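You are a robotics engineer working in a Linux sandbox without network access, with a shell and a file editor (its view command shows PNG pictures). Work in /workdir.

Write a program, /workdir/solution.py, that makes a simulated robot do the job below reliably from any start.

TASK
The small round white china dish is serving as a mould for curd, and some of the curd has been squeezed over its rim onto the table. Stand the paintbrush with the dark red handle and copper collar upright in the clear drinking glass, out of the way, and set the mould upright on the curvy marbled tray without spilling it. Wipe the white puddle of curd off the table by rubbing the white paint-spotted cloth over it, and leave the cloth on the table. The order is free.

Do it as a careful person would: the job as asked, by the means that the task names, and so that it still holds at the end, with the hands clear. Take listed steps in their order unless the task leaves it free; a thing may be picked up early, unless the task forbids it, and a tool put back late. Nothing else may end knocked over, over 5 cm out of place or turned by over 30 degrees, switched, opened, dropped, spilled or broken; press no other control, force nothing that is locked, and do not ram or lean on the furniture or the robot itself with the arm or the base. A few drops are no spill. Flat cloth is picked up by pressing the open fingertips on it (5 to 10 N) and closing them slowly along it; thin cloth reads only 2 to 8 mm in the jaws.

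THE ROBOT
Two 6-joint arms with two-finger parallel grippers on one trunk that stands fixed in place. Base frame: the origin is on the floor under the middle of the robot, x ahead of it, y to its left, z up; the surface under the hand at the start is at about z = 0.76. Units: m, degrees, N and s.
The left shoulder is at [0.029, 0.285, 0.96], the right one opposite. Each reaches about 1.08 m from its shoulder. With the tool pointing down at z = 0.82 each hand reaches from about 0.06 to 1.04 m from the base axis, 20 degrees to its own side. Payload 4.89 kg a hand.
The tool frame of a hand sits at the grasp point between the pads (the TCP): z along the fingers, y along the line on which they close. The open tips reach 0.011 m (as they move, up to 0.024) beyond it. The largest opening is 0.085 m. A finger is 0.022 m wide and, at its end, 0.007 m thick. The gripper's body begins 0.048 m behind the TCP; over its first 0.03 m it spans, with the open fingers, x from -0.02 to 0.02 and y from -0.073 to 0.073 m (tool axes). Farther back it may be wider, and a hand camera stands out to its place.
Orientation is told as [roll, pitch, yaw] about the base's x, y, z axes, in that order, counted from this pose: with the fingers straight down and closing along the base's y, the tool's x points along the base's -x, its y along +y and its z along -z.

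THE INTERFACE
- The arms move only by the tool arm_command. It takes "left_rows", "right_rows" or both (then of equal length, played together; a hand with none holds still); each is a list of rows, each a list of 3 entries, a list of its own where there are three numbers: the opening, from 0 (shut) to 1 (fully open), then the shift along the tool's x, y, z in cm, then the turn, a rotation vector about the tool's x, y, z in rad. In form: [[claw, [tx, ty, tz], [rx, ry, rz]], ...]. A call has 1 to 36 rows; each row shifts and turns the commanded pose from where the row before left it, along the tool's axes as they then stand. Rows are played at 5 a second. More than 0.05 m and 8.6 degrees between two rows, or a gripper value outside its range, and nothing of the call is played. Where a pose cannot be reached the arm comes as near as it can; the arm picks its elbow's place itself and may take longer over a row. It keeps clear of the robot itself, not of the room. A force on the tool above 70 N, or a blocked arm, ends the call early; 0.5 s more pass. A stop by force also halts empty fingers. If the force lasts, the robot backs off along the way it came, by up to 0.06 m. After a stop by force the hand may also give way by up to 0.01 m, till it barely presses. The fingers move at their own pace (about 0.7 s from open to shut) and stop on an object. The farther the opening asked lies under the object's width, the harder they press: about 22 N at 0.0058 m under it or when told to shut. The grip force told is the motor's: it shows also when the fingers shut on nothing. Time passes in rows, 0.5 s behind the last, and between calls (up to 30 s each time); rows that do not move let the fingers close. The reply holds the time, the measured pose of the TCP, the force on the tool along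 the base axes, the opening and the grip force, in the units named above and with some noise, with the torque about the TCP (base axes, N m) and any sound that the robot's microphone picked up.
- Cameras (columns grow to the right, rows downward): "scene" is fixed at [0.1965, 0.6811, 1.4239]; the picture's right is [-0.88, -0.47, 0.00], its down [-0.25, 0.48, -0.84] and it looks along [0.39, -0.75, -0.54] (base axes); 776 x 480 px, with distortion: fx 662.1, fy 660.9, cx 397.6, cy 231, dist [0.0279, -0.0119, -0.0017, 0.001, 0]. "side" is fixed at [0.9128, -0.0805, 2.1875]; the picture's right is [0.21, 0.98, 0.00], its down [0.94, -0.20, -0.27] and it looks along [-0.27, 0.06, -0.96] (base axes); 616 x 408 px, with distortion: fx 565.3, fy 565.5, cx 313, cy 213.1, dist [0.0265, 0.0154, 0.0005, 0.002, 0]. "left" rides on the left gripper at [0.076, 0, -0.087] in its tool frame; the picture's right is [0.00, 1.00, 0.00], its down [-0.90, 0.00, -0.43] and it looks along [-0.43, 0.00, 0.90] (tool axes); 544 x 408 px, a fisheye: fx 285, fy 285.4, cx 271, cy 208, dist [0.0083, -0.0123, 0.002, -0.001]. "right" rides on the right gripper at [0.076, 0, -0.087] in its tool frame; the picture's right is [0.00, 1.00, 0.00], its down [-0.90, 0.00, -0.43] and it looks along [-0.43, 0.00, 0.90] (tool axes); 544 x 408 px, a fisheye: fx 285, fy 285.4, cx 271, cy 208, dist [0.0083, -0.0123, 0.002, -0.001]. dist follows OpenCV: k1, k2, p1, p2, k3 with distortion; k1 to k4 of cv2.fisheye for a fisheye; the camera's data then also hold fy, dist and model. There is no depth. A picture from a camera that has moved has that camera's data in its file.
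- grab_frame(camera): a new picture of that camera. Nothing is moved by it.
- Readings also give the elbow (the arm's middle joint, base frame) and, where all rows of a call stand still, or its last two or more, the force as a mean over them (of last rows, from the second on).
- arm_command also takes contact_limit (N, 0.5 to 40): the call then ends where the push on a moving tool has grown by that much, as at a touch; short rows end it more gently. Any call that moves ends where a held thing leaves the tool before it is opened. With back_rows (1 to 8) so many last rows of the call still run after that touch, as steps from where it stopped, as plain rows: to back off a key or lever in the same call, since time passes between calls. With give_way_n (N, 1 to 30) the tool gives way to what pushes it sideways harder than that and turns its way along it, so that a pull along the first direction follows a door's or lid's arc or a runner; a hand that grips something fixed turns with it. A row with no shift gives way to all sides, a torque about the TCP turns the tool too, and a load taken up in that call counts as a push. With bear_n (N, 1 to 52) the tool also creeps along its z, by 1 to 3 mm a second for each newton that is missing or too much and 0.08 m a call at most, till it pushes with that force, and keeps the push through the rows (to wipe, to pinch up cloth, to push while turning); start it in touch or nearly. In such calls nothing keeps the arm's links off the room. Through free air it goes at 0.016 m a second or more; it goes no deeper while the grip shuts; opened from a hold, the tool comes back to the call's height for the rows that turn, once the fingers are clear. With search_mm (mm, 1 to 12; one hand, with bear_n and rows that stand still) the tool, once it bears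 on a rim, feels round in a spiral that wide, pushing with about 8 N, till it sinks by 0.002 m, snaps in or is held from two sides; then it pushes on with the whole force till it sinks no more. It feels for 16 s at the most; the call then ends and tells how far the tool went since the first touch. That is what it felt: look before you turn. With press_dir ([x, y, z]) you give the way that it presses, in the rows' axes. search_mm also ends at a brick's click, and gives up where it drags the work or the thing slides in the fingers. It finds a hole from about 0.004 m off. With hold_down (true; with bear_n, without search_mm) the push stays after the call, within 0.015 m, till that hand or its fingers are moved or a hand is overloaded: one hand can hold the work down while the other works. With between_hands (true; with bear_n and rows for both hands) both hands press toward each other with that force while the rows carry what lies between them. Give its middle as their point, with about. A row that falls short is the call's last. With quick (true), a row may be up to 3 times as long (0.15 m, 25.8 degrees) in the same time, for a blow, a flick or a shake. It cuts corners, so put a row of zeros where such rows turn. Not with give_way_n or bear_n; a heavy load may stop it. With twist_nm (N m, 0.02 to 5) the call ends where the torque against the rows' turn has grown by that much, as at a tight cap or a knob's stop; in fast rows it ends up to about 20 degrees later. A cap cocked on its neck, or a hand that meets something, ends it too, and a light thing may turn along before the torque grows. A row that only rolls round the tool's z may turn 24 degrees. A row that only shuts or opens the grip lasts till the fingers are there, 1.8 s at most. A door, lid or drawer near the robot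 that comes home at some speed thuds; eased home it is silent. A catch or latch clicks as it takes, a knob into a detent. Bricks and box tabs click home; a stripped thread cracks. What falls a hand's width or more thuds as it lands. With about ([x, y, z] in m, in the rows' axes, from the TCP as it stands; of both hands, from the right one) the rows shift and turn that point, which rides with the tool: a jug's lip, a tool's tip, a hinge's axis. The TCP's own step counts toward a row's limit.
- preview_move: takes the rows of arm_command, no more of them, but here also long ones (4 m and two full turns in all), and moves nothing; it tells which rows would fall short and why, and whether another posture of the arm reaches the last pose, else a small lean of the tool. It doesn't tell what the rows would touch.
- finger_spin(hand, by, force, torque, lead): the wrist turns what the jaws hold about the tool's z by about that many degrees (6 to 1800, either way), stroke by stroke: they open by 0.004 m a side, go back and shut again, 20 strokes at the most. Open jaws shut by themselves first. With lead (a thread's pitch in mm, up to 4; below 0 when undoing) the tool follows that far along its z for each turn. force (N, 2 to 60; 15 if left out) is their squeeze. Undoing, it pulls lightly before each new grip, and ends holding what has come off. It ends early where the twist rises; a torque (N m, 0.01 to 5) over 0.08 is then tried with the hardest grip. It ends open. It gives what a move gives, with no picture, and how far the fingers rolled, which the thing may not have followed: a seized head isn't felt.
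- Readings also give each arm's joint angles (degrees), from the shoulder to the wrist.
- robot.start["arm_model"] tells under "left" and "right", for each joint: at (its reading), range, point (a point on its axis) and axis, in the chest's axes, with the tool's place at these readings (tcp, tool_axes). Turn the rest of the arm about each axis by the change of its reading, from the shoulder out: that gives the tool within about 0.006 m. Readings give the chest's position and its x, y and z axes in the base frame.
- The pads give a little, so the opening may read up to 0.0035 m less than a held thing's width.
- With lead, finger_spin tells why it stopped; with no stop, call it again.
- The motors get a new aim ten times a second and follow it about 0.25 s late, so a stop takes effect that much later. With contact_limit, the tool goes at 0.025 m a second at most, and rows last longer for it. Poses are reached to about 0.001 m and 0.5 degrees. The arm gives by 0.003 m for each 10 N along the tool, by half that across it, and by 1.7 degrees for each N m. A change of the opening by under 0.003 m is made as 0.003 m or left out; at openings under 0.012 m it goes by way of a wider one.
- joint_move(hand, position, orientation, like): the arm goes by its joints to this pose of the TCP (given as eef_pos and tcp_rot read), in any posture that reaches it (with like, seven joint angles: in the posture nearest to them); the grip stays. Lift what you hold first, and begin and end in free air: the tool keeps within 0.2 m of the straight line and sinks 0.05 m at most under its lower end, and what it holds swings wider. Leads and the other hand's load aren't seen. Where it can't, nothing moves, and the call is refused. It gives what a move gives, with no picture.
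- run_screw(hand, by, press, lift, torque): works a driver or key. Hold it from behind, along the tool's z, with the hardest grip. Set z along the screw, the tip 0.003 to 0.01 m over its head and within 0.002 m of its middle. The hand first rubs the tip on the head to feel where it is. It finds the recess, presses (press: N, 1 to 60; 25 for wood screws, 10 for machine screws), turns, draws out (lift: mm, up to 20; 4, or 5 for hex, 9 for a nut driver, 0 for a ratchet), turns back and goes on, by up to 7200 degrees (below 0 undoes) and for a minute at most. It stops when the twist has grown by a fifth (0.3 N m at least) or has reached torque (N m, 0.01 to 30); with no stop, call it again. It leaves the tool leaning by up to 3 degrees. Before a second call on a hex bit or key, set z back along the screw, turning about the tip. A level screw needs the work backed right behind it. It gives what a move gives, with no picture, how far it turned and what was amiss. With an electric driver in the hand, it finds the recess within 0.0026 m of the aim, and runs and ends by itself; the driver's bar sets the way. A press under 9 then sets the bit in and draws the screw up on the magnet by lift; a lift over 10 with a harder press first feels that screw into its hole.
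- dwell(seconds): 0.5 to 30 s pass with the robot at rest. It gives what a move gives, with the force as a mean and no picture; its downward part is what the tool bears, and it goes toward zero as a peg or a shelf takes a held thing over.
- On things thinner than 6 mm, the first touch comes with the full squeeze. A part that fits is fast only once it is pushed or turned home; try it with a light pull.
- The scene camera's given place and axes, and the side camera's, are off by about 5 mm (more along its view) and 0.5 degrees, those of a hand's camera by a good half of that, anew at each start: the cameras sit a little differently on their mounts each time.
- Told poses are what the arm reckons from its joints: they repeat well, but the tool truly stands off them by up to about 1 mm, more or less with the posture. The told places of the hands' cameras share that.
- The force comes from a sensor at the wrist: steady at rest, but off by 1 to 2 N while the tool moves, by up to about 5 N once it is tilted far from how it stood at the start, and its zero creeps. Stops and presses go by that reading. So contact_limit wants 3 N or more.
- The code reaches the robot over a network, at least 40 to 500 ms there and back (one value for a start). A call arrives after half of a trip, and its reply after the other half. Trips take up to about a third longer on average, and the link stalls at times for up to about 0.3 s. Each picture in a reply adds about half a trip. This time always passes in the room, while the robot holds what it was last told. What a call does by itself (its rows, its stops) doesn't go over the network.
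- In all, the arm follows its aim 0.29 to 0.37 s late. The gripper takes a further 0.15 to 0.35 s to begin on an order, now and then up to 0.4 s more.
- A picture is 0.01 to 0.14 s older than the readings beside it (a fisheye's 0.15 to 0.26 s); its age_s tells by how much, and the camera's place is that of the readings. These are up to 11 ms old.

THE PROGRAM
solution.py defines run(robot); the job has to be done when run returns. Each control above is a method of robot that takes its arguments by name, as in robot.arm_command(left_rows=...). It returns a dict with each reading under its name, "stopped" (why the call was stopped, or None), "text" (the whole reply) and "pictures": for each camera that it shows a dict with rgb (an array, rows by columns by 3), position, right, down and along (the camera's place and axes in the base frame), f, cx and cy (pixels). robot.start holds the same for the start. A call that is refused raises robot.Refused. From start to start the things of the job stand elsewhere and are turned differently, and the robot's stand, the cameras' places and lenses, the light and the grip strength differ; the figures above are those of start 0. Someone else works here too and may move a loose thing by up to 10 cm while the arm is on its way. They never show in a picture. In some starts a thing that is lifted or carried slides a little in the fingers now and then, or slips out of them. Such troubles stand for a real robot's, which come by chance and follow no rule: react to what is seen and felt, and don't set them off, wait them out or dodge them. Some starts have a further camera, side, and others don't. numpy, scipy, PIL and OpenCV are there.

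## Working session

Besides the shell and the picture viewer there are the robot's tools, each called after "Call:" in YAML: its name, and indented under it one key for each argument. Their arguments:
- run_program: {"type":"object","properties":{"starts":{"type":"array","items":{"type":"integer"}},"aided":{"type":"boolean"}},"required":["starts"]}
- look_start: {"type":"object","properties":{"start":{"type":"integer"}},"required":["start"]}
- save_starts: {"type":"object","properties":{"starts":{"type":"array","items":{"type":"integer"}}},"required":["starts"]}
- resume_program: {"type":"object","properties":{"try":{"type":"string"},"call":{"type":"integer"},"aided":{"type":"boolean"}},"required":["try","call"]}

Start 0 reads:
clock: 0.0
left_eef_pos: [0.5332, 0.174, 1.1075]
left_tcp_rot: [0.0, 0.0, 0.0]
left_force: [0.0, 0.0, 0.0]
left_moment: [0.0, 0.0, 0.0]
left_grip_width: 0.0853
left_finger_force: 0.1
left_joint angles: [12.9, 3.5, 0.0, 91.6, 95.1, 90.0, 12.9]
left_elbow: [0.083, 0.4069, 1.384]
right_eef_pos: [0.5997, -0.2683, 1.1646]
right_tcp_rot: [0.0, 0.1, 0.0]
right_force: [0.0, 0.0, 0.0]
right_moment: [0.0, 0.0, 0.0]
right_grip_width: 0.0853
right_finger_force: 0.1
right_joint angles: [1.9, 7.2, 0.0, 79.1, 86.2, 90.0, 1.9]
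right_elbow: [0.1132, -0.411, 1.382]
chest position: [0.0002, -0.0, 0.9597]
chest axes: [[1.0, -0.0002, 0.0], [0.0002, 1.0, 0.0], [0.0, 0.0, 1.0]]
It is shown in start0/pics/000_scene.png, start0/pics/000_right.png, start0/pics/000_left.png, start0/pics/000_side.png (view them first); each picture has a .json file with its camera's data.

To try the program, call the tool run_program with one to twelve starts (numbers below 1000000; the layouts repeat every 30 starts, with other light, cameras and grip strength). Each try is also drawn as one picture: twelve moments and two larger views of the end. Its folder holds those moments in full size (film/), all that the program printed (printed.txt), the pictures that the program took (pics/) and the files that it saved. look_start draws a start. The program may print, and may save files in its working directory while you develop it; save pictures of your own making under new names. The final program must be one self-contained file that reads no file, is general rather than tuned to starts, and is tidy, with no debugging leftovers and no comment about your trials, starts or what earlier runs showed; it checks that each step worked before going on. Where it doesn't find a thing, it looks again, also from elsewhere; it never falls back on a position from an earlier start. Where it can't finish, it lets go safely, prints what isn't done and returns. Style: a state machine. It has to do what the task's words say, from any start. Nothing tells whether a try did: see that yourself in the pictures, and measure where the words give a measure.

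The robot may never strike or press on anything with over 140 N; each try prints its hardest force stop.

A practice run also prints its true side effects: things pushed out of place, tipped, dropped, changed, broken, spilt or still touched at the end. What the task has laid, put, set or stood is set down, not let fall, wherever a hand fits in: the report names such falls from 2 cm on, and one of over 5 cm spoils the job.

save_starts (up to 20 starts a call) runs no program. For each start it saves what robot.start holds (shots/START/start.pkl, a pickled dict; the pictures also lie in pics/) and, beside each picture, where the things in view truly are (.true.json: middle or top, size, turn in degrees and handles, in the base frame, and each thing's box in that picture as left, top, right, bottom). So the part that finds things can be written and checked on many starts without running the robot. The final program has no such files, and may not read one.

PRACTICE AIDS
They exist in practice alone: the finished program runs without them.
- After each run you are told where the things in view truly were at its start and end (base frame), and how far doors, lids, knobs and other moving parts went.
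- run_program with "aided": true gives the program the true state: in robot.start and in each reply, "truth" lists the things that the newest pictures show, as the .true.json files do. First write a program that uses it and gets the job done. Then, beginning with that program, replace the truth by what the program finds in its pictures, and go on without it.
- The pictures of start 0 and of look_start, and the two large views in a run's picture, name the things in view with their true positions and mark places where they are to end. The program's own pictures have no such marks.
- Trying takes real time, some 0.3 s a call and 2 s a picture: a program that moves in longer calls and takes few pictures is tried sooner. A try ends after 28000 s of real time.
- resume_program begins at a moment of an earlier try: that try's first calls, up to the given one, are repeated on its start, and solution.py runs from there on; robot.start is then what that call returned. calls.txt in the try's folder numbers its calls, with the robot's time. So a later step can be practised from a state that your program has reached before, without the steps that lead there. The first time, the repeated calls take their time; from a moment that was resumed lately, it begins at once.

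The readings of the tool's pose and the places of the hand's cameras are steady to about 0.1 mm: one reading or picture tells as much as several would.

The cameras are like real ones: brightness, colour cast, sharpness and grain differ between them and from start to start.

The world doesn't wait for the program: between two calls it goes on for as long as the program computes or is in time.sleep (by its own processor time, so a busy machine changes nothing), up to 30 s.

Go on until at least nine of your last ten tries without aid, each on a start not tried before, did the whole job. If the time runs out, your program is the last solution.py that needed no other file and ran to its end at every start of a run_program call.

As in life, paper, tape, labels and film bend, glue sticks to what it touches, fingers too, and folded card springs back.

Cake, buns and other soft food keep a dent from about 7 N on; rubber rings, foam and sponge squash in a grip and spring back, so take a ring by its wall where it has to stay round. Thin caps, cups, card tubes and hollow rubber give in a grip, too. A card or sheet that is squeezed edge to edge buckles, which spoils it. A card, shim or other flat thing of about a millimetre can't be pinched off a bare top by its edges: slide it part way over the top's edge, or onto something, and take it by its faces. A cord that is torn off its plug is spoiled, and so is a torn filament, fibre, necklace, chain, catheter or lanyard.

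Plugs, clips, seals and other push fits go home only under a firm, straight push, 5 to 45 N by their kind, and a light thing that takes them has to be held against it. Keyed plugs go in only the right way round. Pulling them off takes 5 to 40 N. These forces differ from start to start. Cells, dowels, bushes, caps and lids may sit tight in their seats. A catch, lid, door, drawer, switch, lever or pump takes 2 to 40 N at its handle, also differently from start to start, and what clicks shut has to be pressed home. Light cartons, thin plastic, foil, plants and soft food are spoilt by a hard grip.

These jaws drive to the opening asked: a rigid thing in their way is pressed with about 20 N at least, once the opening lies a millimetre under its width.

```bash
cd /workdir; ls -laR . | head -50; cat start0/pics/*.json; nproc; free -g; python3 -c "import cv2,scipy,numpy;print(cv2.__version__,scipy.__version__,numpy.__version__)"; pip list 2>/dev/null
```

```text
.:
total 16
drwxr-xr-x  4 agent agent 4096 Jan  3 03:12 .
drwxr-xr-x 22 root  root  4096 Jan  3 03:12 ..
drwxr-xr-x  2 agent agent 4096 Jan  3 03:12 pics
drwxr-xr-x  3 agent agent 4096 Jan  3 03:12 start0

./pics:
total 8
drwxr-xr-x 2 agent agent 4096 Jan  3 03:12 .
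drwxr-xr-x 4 agent agent 4096 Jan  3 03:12 ..

./start0:
total 12
drwxr-xr-x 3 agent agent 4096 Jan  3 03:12 .
drwxr-xr-x 4 agent agent 4096 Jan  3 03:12 ..
drwxr-xr-x 2 agent agent 4096 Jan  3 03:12 pics

./start0/pics:
total 1476
drwxr-xr-x 2 agent agent   4096 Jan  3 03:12 .
drwxr-xr-x 3 agent agent   4096 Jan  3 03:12 ..
-rw-r--r-- 1 agent agent    271 Jan  1  1970 000_left.json
-rw-r--r-- 1 agent agent 301353 Jan  1  1970 000_left.png
-rw-r--r-- 1 agent agent    269 Jan  1  1970 000_right.json
-rw-r--r-- 1 agent agent 360057 Jan  1  1970 000_right.png
-rw-r--r-- 1 agent agent    277 Jan  1  1970 000_scene.json
-rw-r--r-- 1 agent agent 477434 Jan  1  1970 000_scene.png
-rw-r--r-- 1 agent agent    274 Jan  1  1970 000_side.json
-rw-r--r-- 1 agent agent 343877 Jan  1  1970 000_side.png
{"position": [0.4567, 0.175, 1.1932], "right": [-0.0001, 1.0, -0.0012], "down": [0.9024, 0.0006, 0.4307], "along": [0.4307, -0.0011, -0.9024], "f": 285.0, "cx": 271.0, "cy": 208.0, "fy": 285.4, "dist": [0.0083, -0.0123, 0.002, -0.001], "model": "fisheye", "age_s": 0.198}{"position": [0.5225, -0.2667, 1.2522], "right": [0.0009, 1.0, -0.0019], "down": [0.9029, 0.0, 0.4297], "along": [0.4297, -0.0021, -0.9029], "f": 285.0, "cx": 271.0, "cy": 208.0, "fy": 285.4, "dist": [0.0083, -0.0123, 0.002, -0.001], "model": "fisheye", "age_s": 0.235}{"position": [0.1965, 0.6811, 1.4239], "right": [-0.8844, -0.4667, 0.0], "down": [-0.2515, 0.4765, -0.8425], "along": [0.3932, -0.7451, -0.5388], "f": 662.1, "cx": 397.6, "cy": 231.0, "fy": 660.9, "dist": [0.0279, -0.0119, -0.0017, 0.001, 0], "model": "radial", "age_s": 0.041}{"position": [0.9128, -0.0805, 2.1875], "right": [0.2089, 0.9779, 0.0], "down": [0.9403, -0.2009, -0.2748], "along": [-0.2688, 0.0574, -0.9615], "f": 565.3, "cx": 313.0, "cy": 213.1, "fy":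 565.5, "dist": [0.0265, 0.0154, 0.0005, 0.002, 0], "model": "radial", "age_s": 0.018}2
               total        used        free      shared  buff/cache   available
Mem:               3           0           3           0           0           3
Swap:              0           0           0
4.12.0 1.16.1 2.3.5
```

View /workdir/start0/pics/000_scene.png

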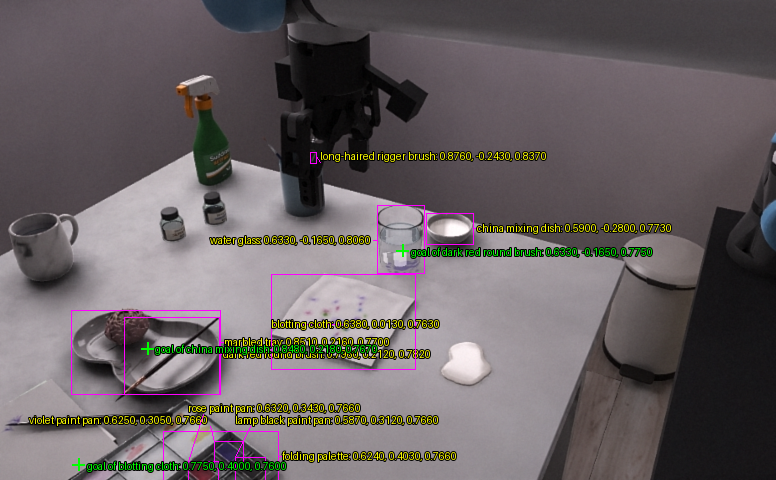

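View /workdir/start0/pics/000_right.png

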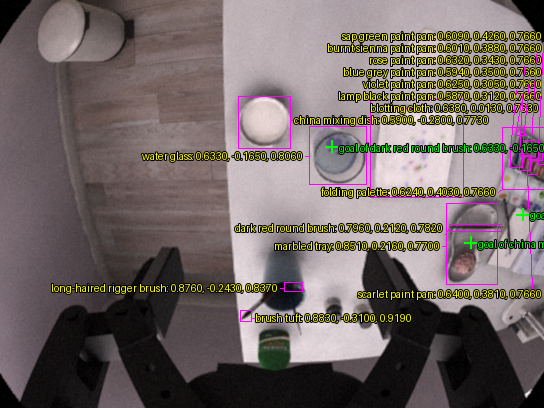

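View /workdir/start0/pics/000_left.png

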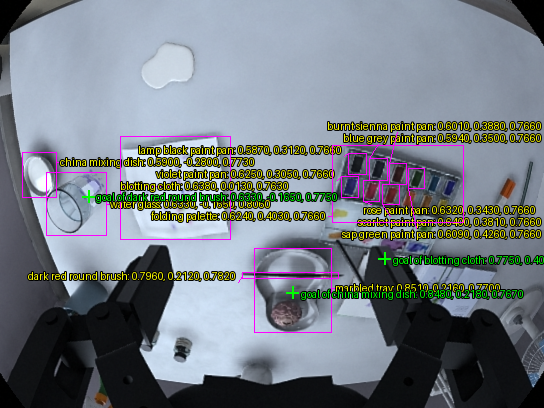

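View /workdir/start0/pics/000_side.png

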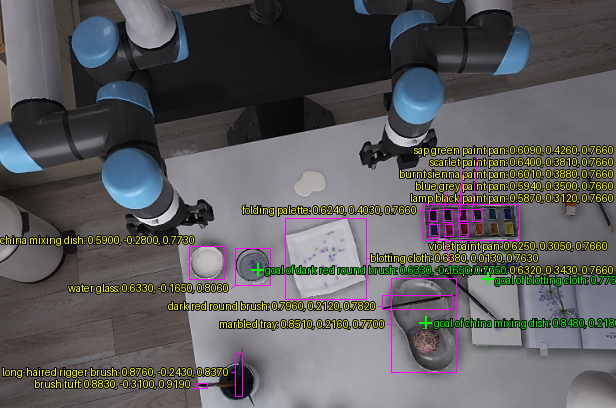

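Call:
save_starts:
  starts: [0,1,2,3,4,5,6,7,8,9,10,11,12,13,14,15,16,17,18,19]

```text
shots/0: start.pkl, pics/000_scene.true.json, pics/000_right.true.json, pics/000_left.true.json, pics/000_side.true.json
shots/1: start.pkl, pics/000_scene.true.json, pics/000_right.true.json, pics/000_left.true.json, pics/000_side.true.json
shots/2: start.pkl, pics/000_scene.true.json, pics/000_right.true.json, pics/000_left.true.json, pics/000_side.true.json
shots/3: start.pkl, pics/000_scene.true.json, pics/000_right.true.json, pics/000_left.true.json, pics/000_side.true.json
shots/4: start.pkl, pics/000_scene.true.json, pics/000_right.true.json, pics/000_left.true.json, pics/000_side.true.json
shots/5: start.pkl, pics/000_scene.true.json, pics/000_right.true.json, pics/000_left.true.json, pics/000_side.true.json
shots/6: start.pkl, pics/000_scene.true.json, pics/000_right.true.json, pics/000_left.true.json, pics/000_side.true.json
shots/7: start.pkl, pics/000_scene.true.json, pics/000_right.true.json, pics/000_left.true.json, pics/000_side.true.json
shots/8: start.pkl, pics/000_scene.true.json, pics/000_right.true.json, pics/000_left.true.json, pics/000_side.true.json
shots/9: start.pkl, pics/000_scene.true.json, pics/000_right.true.json, pics/000_left.true.json, pics/000_side.true.json
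shots/10: start.pkl, pics/000_scene.true.json, pics/000_right.true.json, pics/000_left.true.json, pics/000_side.true.json
shots/11: start.pkl, pics/000_scene.true.json, pics/000_right.true.json, pics/000_left.true.json, pics/000_side.true.json
shots/12: start.pkl, pics/000_scene.true.json, pics/000_right.true.json, pics/000_left.true.json, pics/000_side.true.json
shots/13: start.pkl, pics/000_scene.true.json, pics/000_right.true.json, pics/000_left.true.json, pics/000_side.true.json
shots/14: start.pkl, pics/000_scene.true.json, pics/000_right.true.json, pics/000_left.true.json, pics/000_side.true.json
shots/15: start.pkl, pics/000_scene.true.json, pics/000_right.true.json, pics/000_left.true.json, pics/000_side.true.json
shots/16: start.pkl, pics/000_scene.true.json, pics/000_right.true.json, pics/000_left.true.json, pics/000_side.true.json
shots/17: start.pkl, pics/000_scene.true.json, pics/000_right.true.json, pics/000_left.true.json, pics/000_side.true.json
shots/18: start.pkl, pics/000_scene.true.json, pics/000_right.true.json, pics/000_left.true.json, pics/000_side.true.json
shots/19: start.pkl, pics/000_scene.true.json, pics/000_right.true.json, pics/000_left.true.json, pics/000_side.true.json
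```

```bash
cd /workdir; ls shots/0 shots/0/pics; cat shots/0/pics/000_side.true.json; echo; python3 -c "
import pickle
s=pickle.load(open('shots/0/start.pkl','rb'))
for k,v in s.items():
    if k=='pictures':
        for c,p in v.items(): print(c,{a:(b.shape if hasattr(b,'shape') else b) for a,b in p.items()})
    else: print(k,':',v)
"
```

```text
shots/0:
pics
start.pkl

shots/0/pics:
000_left.json
000_left.png
000_left.true.json
000_right.json
000_right.png
000_right.true.json
000_scene.json
000_scene.png
000_scene.true.json
000_side.json
000_side.png
000_side.true.json
{"time_s": 0.0, "things": [{"name": "dark red round brush", "centre": [0.796, 0.212, 0.782], "size": [0.008, 0.008, 0.177], "yaw": -2.0, "tilt": 90, "foot_top_z": [0.778, 0.786], "box": [382, 295, 452, 309]}, {"name": "water glass", "centre": [0.633, -0.165, 0.806], "size": [0.08, 0.078, 0.092], "yaw": 172.0, "tilt": 0, "foot_top_z": [0.76, 0.852], "box": [235, 248, 270, 285]}, {"name": "china mixing dish", "centre": [0.59, -0.28, 0.773], "size": [0.086, 0.084, 0.027], "yaw": 65.0, "tilt": 0, "foot_top_z": [0.76, 0.787], "box": [189, 246, 224, 279]}, {"name": "marbled tray", "centre": [0.851, 0.216, 0.77], "size": [0.142, 0.226, 0.02], "yaw": -90.0, "tilt": 0, "foot_top_z": [0.76, 0.78], "box": [391, 278, 456, 372]}, {"name": "blotting cloth", "centre": [0.638, 0.013, 0.763], "corners": [[0.725, -0.064, 0.766], [0.713, 0.102, 0.763], [0.546, 0.092, 0.763], [0.558, -0.075, 0.763]], "top_z": 0.766, "own_corners": [[0.546, 0.092, 0.763], [0.558, -0.075, 0.763], [0.725, -0.064, 0.766], [0.713, 0.102, 0.763]], "lies_open": 1.0, "box": [285, 218, 366, 299]}, {"name": "white table", "top": [0.775, 0.4, 0.76], "size": [1.46, 0.95], "yaw": -90.0}, {"name": "lamp black paint pan", "centre": [0.587, 0.312, 0.766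], "size": [0.019, 0.03, 0.009], "yaw": -101.0, "tilt": 0, "foot_top_z": [0.762, 0.77], "box": [429, 210, 437, 221]}, {"name": "brush tuft", "centre": [0.883, -0.31, 0.919], "moves": "turns", "axis": [0.55, -0.73, -0.41], "pivot": [0.883, -0.305, 0.912], "now": 0.0, "shut_open": [0.0, 75.0], "box": [197, 383, 207, 388]}, {"name": "violet paint pan", "centre": [0.625, 0.305, 0.766], "size": [0.019, 0.03, 0.009], "yaw": -101.0, "tilt": 0, "foot_top_z": [0.762, 0.77], "box": [429, 224, 439, 237]}, {"name": "blue grey paint pan", "centre": [0.594, 0.35, 0.766], "size": [0.019, 0.03, 0.009], "yaw": -101.0, "tilt": 0, "foot_top_z": [0.762, 0.77], "box": [443, 209, 452, 222]}, {"name": "rose paint pan", "centre": [0.632, 0.343, 0.766], "size": [0.019, 0.03, 0.009], "yaw": -101.0, "tilt": 0, "foot_top_z": [0.762, 0.77], "box": [445, 224, 453, 236]}, {"name": "burnt sienna paint pan", "centre": [0.601, 0.388, 0.766], "size": [0.019, 0.03, 0.009], "yaw": -101.0, "tilt": 0, "foot_top_z": [0.762, 0.77], "box": [458, 209, 467, 221]}, {"name": "scarlet paint pan", "centre": [0.64, 0.381, 0.766], "size": [0.019, 0.03, 0.009], "yaw": -101.0, "tilt": 0, "foot_top_z": [0.762, 0.77], "box": [459, 223, 468, 236]}, {"name": "folding palette", "centre": [0.624, 0.403, 0.766], "size": [0.238, 0.088, 0.012], "yaw": -101.0, "tilt": 0, "foot_top_z": [0.76, 0.772], "box": [423, 204, 519, 240]}, {"name": "long-haired rigger brush", "centre": [0.876, -0.243, 0.837], "size": [0.006, 0.006, 0.171], "yaw": 95.0, "tilt": 35, "foot_top_z": [0.764, 0.91], "box": [235, 353, 242, 396]}, {"name": "sap green paint pan", "centre": [0.609, 0.426, 0.766], "size": [0.019, 0.03, 0.009], "yaw": -101.0, "tilt": 0, "foot_top_z": [0.762, 0.77], "box": [472, 209, 482, 221]}]}
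stopped : None
text : clock: 0.0
left_eef_pos: [0.5332, 0.174, 1.1075]
left_tcp_rot: [0.0, 0.0, 0.0]
left_force: [0.0, 0.0, 0.0]
left_moment: [0.0, 0.0, 0.0]
left_grip_width: 0.0853
left_finger_force: 0.1
left_joint angles: [12.9, 3.5, 0.0, 91.6, 95.1, 90.0, 12.9]
left_elbow: [0.083, 0.4069, 1.384]
right_eef_pos: [0.5997, -0.2683, 1.1646]
right_tcp_rot: [0.0, 0.1, 0.0]
right_force: [0.0, 0.0, 0.0]
right_moment: [0.0, 0.0, 0.0]
right_grip_width: 0.0853
right_finger_force: 0.1
right_joint angles: [1.9, 7.2, 0.0, 79.1, 86.2, 90.0, 1.9]
right_elbow: [0.1132, -0.411, 1.382]
chest position: [0.0002, -0.0, 0.9597]
chest axes: [[1.0, -0.0002, 0.0], [0.0002, 1.0, 0.0], [0.0, 0.0, 1.0]]
clock : 0.0
left_eef_pos : [0.5332, 0.174, 1.1075]
left_tcp_rot : [0.0, 0.0, 0.0]
left_force : [0.0, 0.0, 0.0]
left_moment : [0.0, 0.0, 0.0]
left_grip_width : 0.0853
left_finger_force : 0.1
left_joint angles : [12.9, 3.5, 0.0, 91.6, 95.1, 90.0, 12.9]
left_elbow : [0.083, 0.4069, 1.384]
right_eef_pos : [0.5997, -0.2683, 1.1646]
right_tcp_rot : [0.0, 0.1, 0.0]
right_force : [0.0, 0.0, 0.0]
right_moment : [0.0, 0.0, 0.0]
right_grip_width : 0.0853
right_finger_force : 0.1
right_joint angles : [1.9, 7.2, 0.0, 79.1, 86.2, 90.0, 1.9]
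right_elbow : [0.1132, -0.411, 1.382]
chest position : [0.0002, -0.0, 0.9597]
chest axes : [[1.0, -0.0002, 0.0], [0.0002, 1.0, 0.0], [0.0, 0.0, 1.0]]
scene {'position': (3,), 'right': (3,), 'down': (3,), 'along': (3,), 'f': 662.1, 'cx': 397.6, 'cy': 231.0, 'fy': 660.9, 'dist': (5,), 'model': 'radial', 'age_s': 0.041, 'rgb': (480, 776, 3)}
right {'position': (3,), 'right': (3,), 'down': (3,), 'along': (3,), 'f': 285.0, 'cx': 271.0, 'cy': 208.0, 'fy': 285.4, 'dist': (4,), 'model': 'fisheye', 'age_s': 0.235, 'rgb': (408, 544, 3)}
left {'position': (3,), 'right': (3,), 'down': (3,), 'along': (3,), 'f': 285.0, 'cx': 271.0, 'cy': 208.0, 'fy': 285.4, 'dist': (4,), 'model': 'fisheye', 'age_s': 0.198, 'rgb': (408, 544, 3)}
side {'position': (3,), 'right': (3,), 'down': (3,), 'along': (3,), 'f': 565.3, 'cx': 313.0, 'cy': 213.1, 'fy': 565.5, 'dist': (5,), 'model': 'radial', 'age_s': 0.018, 'rgb': (408, 616, 3)}
arm_model : {'left': {'at': [12.9, 3.46, 0.0, 91.6, 95.05, 90.0, 12.93], 'range': [[-170.0, 170.0], [-95.0, 112.0], [0.0, 0.0], [2.0, 164.0], [-66.0, 273.0], [-170.0, 170.0], [-175.0, 175.0]], 'point': [[0.06, 0.42, 0.0], [0.0292, 0.2855, 0.0], [0.0292, 0.2855, 0.0], [0.0834, 0.4075, 0.4242], [0.464, 0.3203, 0.3897], [0.4357, 0.1965, 0.3897], [0.5331, 0.1741, 0.2896]], 'axis': [[0.0, 0.0, -1.0], [0.2233, 0.9747, 0.0], [0.0, 0.0, 0.0], [0.2233, 0.9747, 0.0], [-0.2233, -0.9747, 0.0], [0.9747, -0.2233, -0.0001], [0.0001, -0.0001, 1.0]], 'slides': [False, False, False, False, False, False, False], 'tcp': [0.5331, 0.1741, 0.1476], 'tool_axes': [[-1.0, -0.0005, 0.0001], [-0.0005, 1.0, 0.0001], [-0.0001, 0.0001, -1.0]]}, 'right': {'at': [1.9, 7.24, 0.0, 79.08, 86.25, 90.04, 1.91], 'range': [[-170.0, 170.0], [-95.0, 112.0], [0.0, 0.0], [2.0, 164.0], [-66.0, 273.0], [-170.0, 170.0],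 [-175.0, 175.0]], 'point': [[0.06, -0.42, 0.0], [0.0554, -0.2821, 0.0], [0.0554, -0.2821, 0.0], [0.1133, -0.4112, 0.4216], [0.5043, -0.3983, 0.4468], [0.5001, -0.2714, 0.4468], [0.5999, -0.2681, 0.3466]], 'axis': [[0.0, 0.0, 1.0], [-0.0331, 0.9995, 0.0], [0.0, 0.0, 0.0], [-0.0331, 0.9995, 0.0], [0.0331, -0.9995, 0.0], [-0.9995, -0.0331, 0.0013], [-0.0012, -0.0008, -1.0]], 'slides': [False, False, False, False, False, False, False], 'tcp': [0.5997, -0.2682, 0.2046], 'tool_axes': [[-1.0, 0.0003, 0.0012], [0.0003, 1.0, -0.0008], [-0.0012, -0.0008, -1.0]]}}
```

Call:
save_starts:
  starts: [20,21,22,23,24,25,26,27,28,29]

```text
shots/20: start.pkl, pics/000_scene.true.json, pics/000_right.true.json, pics/000_left.true.json, pics/000_side.true.json
shots/21: start.pkl, pics/000_scene.true.json, pics/000_right.true.json, pics/000_left.true.json, pics/000_side.true.json
shots/22: start.pkl, pics/000_scene.true.json, pics/000_right.true.json, pics/000_left.true.json, pics/000_side.true.json
shots/23: start.pkl, pics/000_scene.true.json, pics/000_right.true.json, pics/000_left.true.json, pics/000_side.true.json
shots/24: start.pkl, pics/000_scene.true.json, pics/000_right.true.json, pics/000_left.true.json, pics/000_side.true.json
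shots/25: start.pkl, pics/000_scene.true.json, pics/000_right.true.json, pics/000_left.true.json, pics/000_side.true.json
shots/26: start.pkl, pics/000_scene.true.json, pics/000_right.true.json, pics/000_left.true.json, pics/000_side.true.json
shots/27: start.pkl, pics/000_scene.true.json, pics/000_right.true.json, pics/000_left.true.json, pics/000_side.true.json
shots/28: start.pkl, pics/000_scene.true.json, pics/000_right.true.json, pics/000_left.true.json, pics/000_side.true.json
shots/29: start.pkl, pics/000_scene.true.json, pics/000_right.true.json, pics/000_left.true.json, pics/000_side.true.json
```

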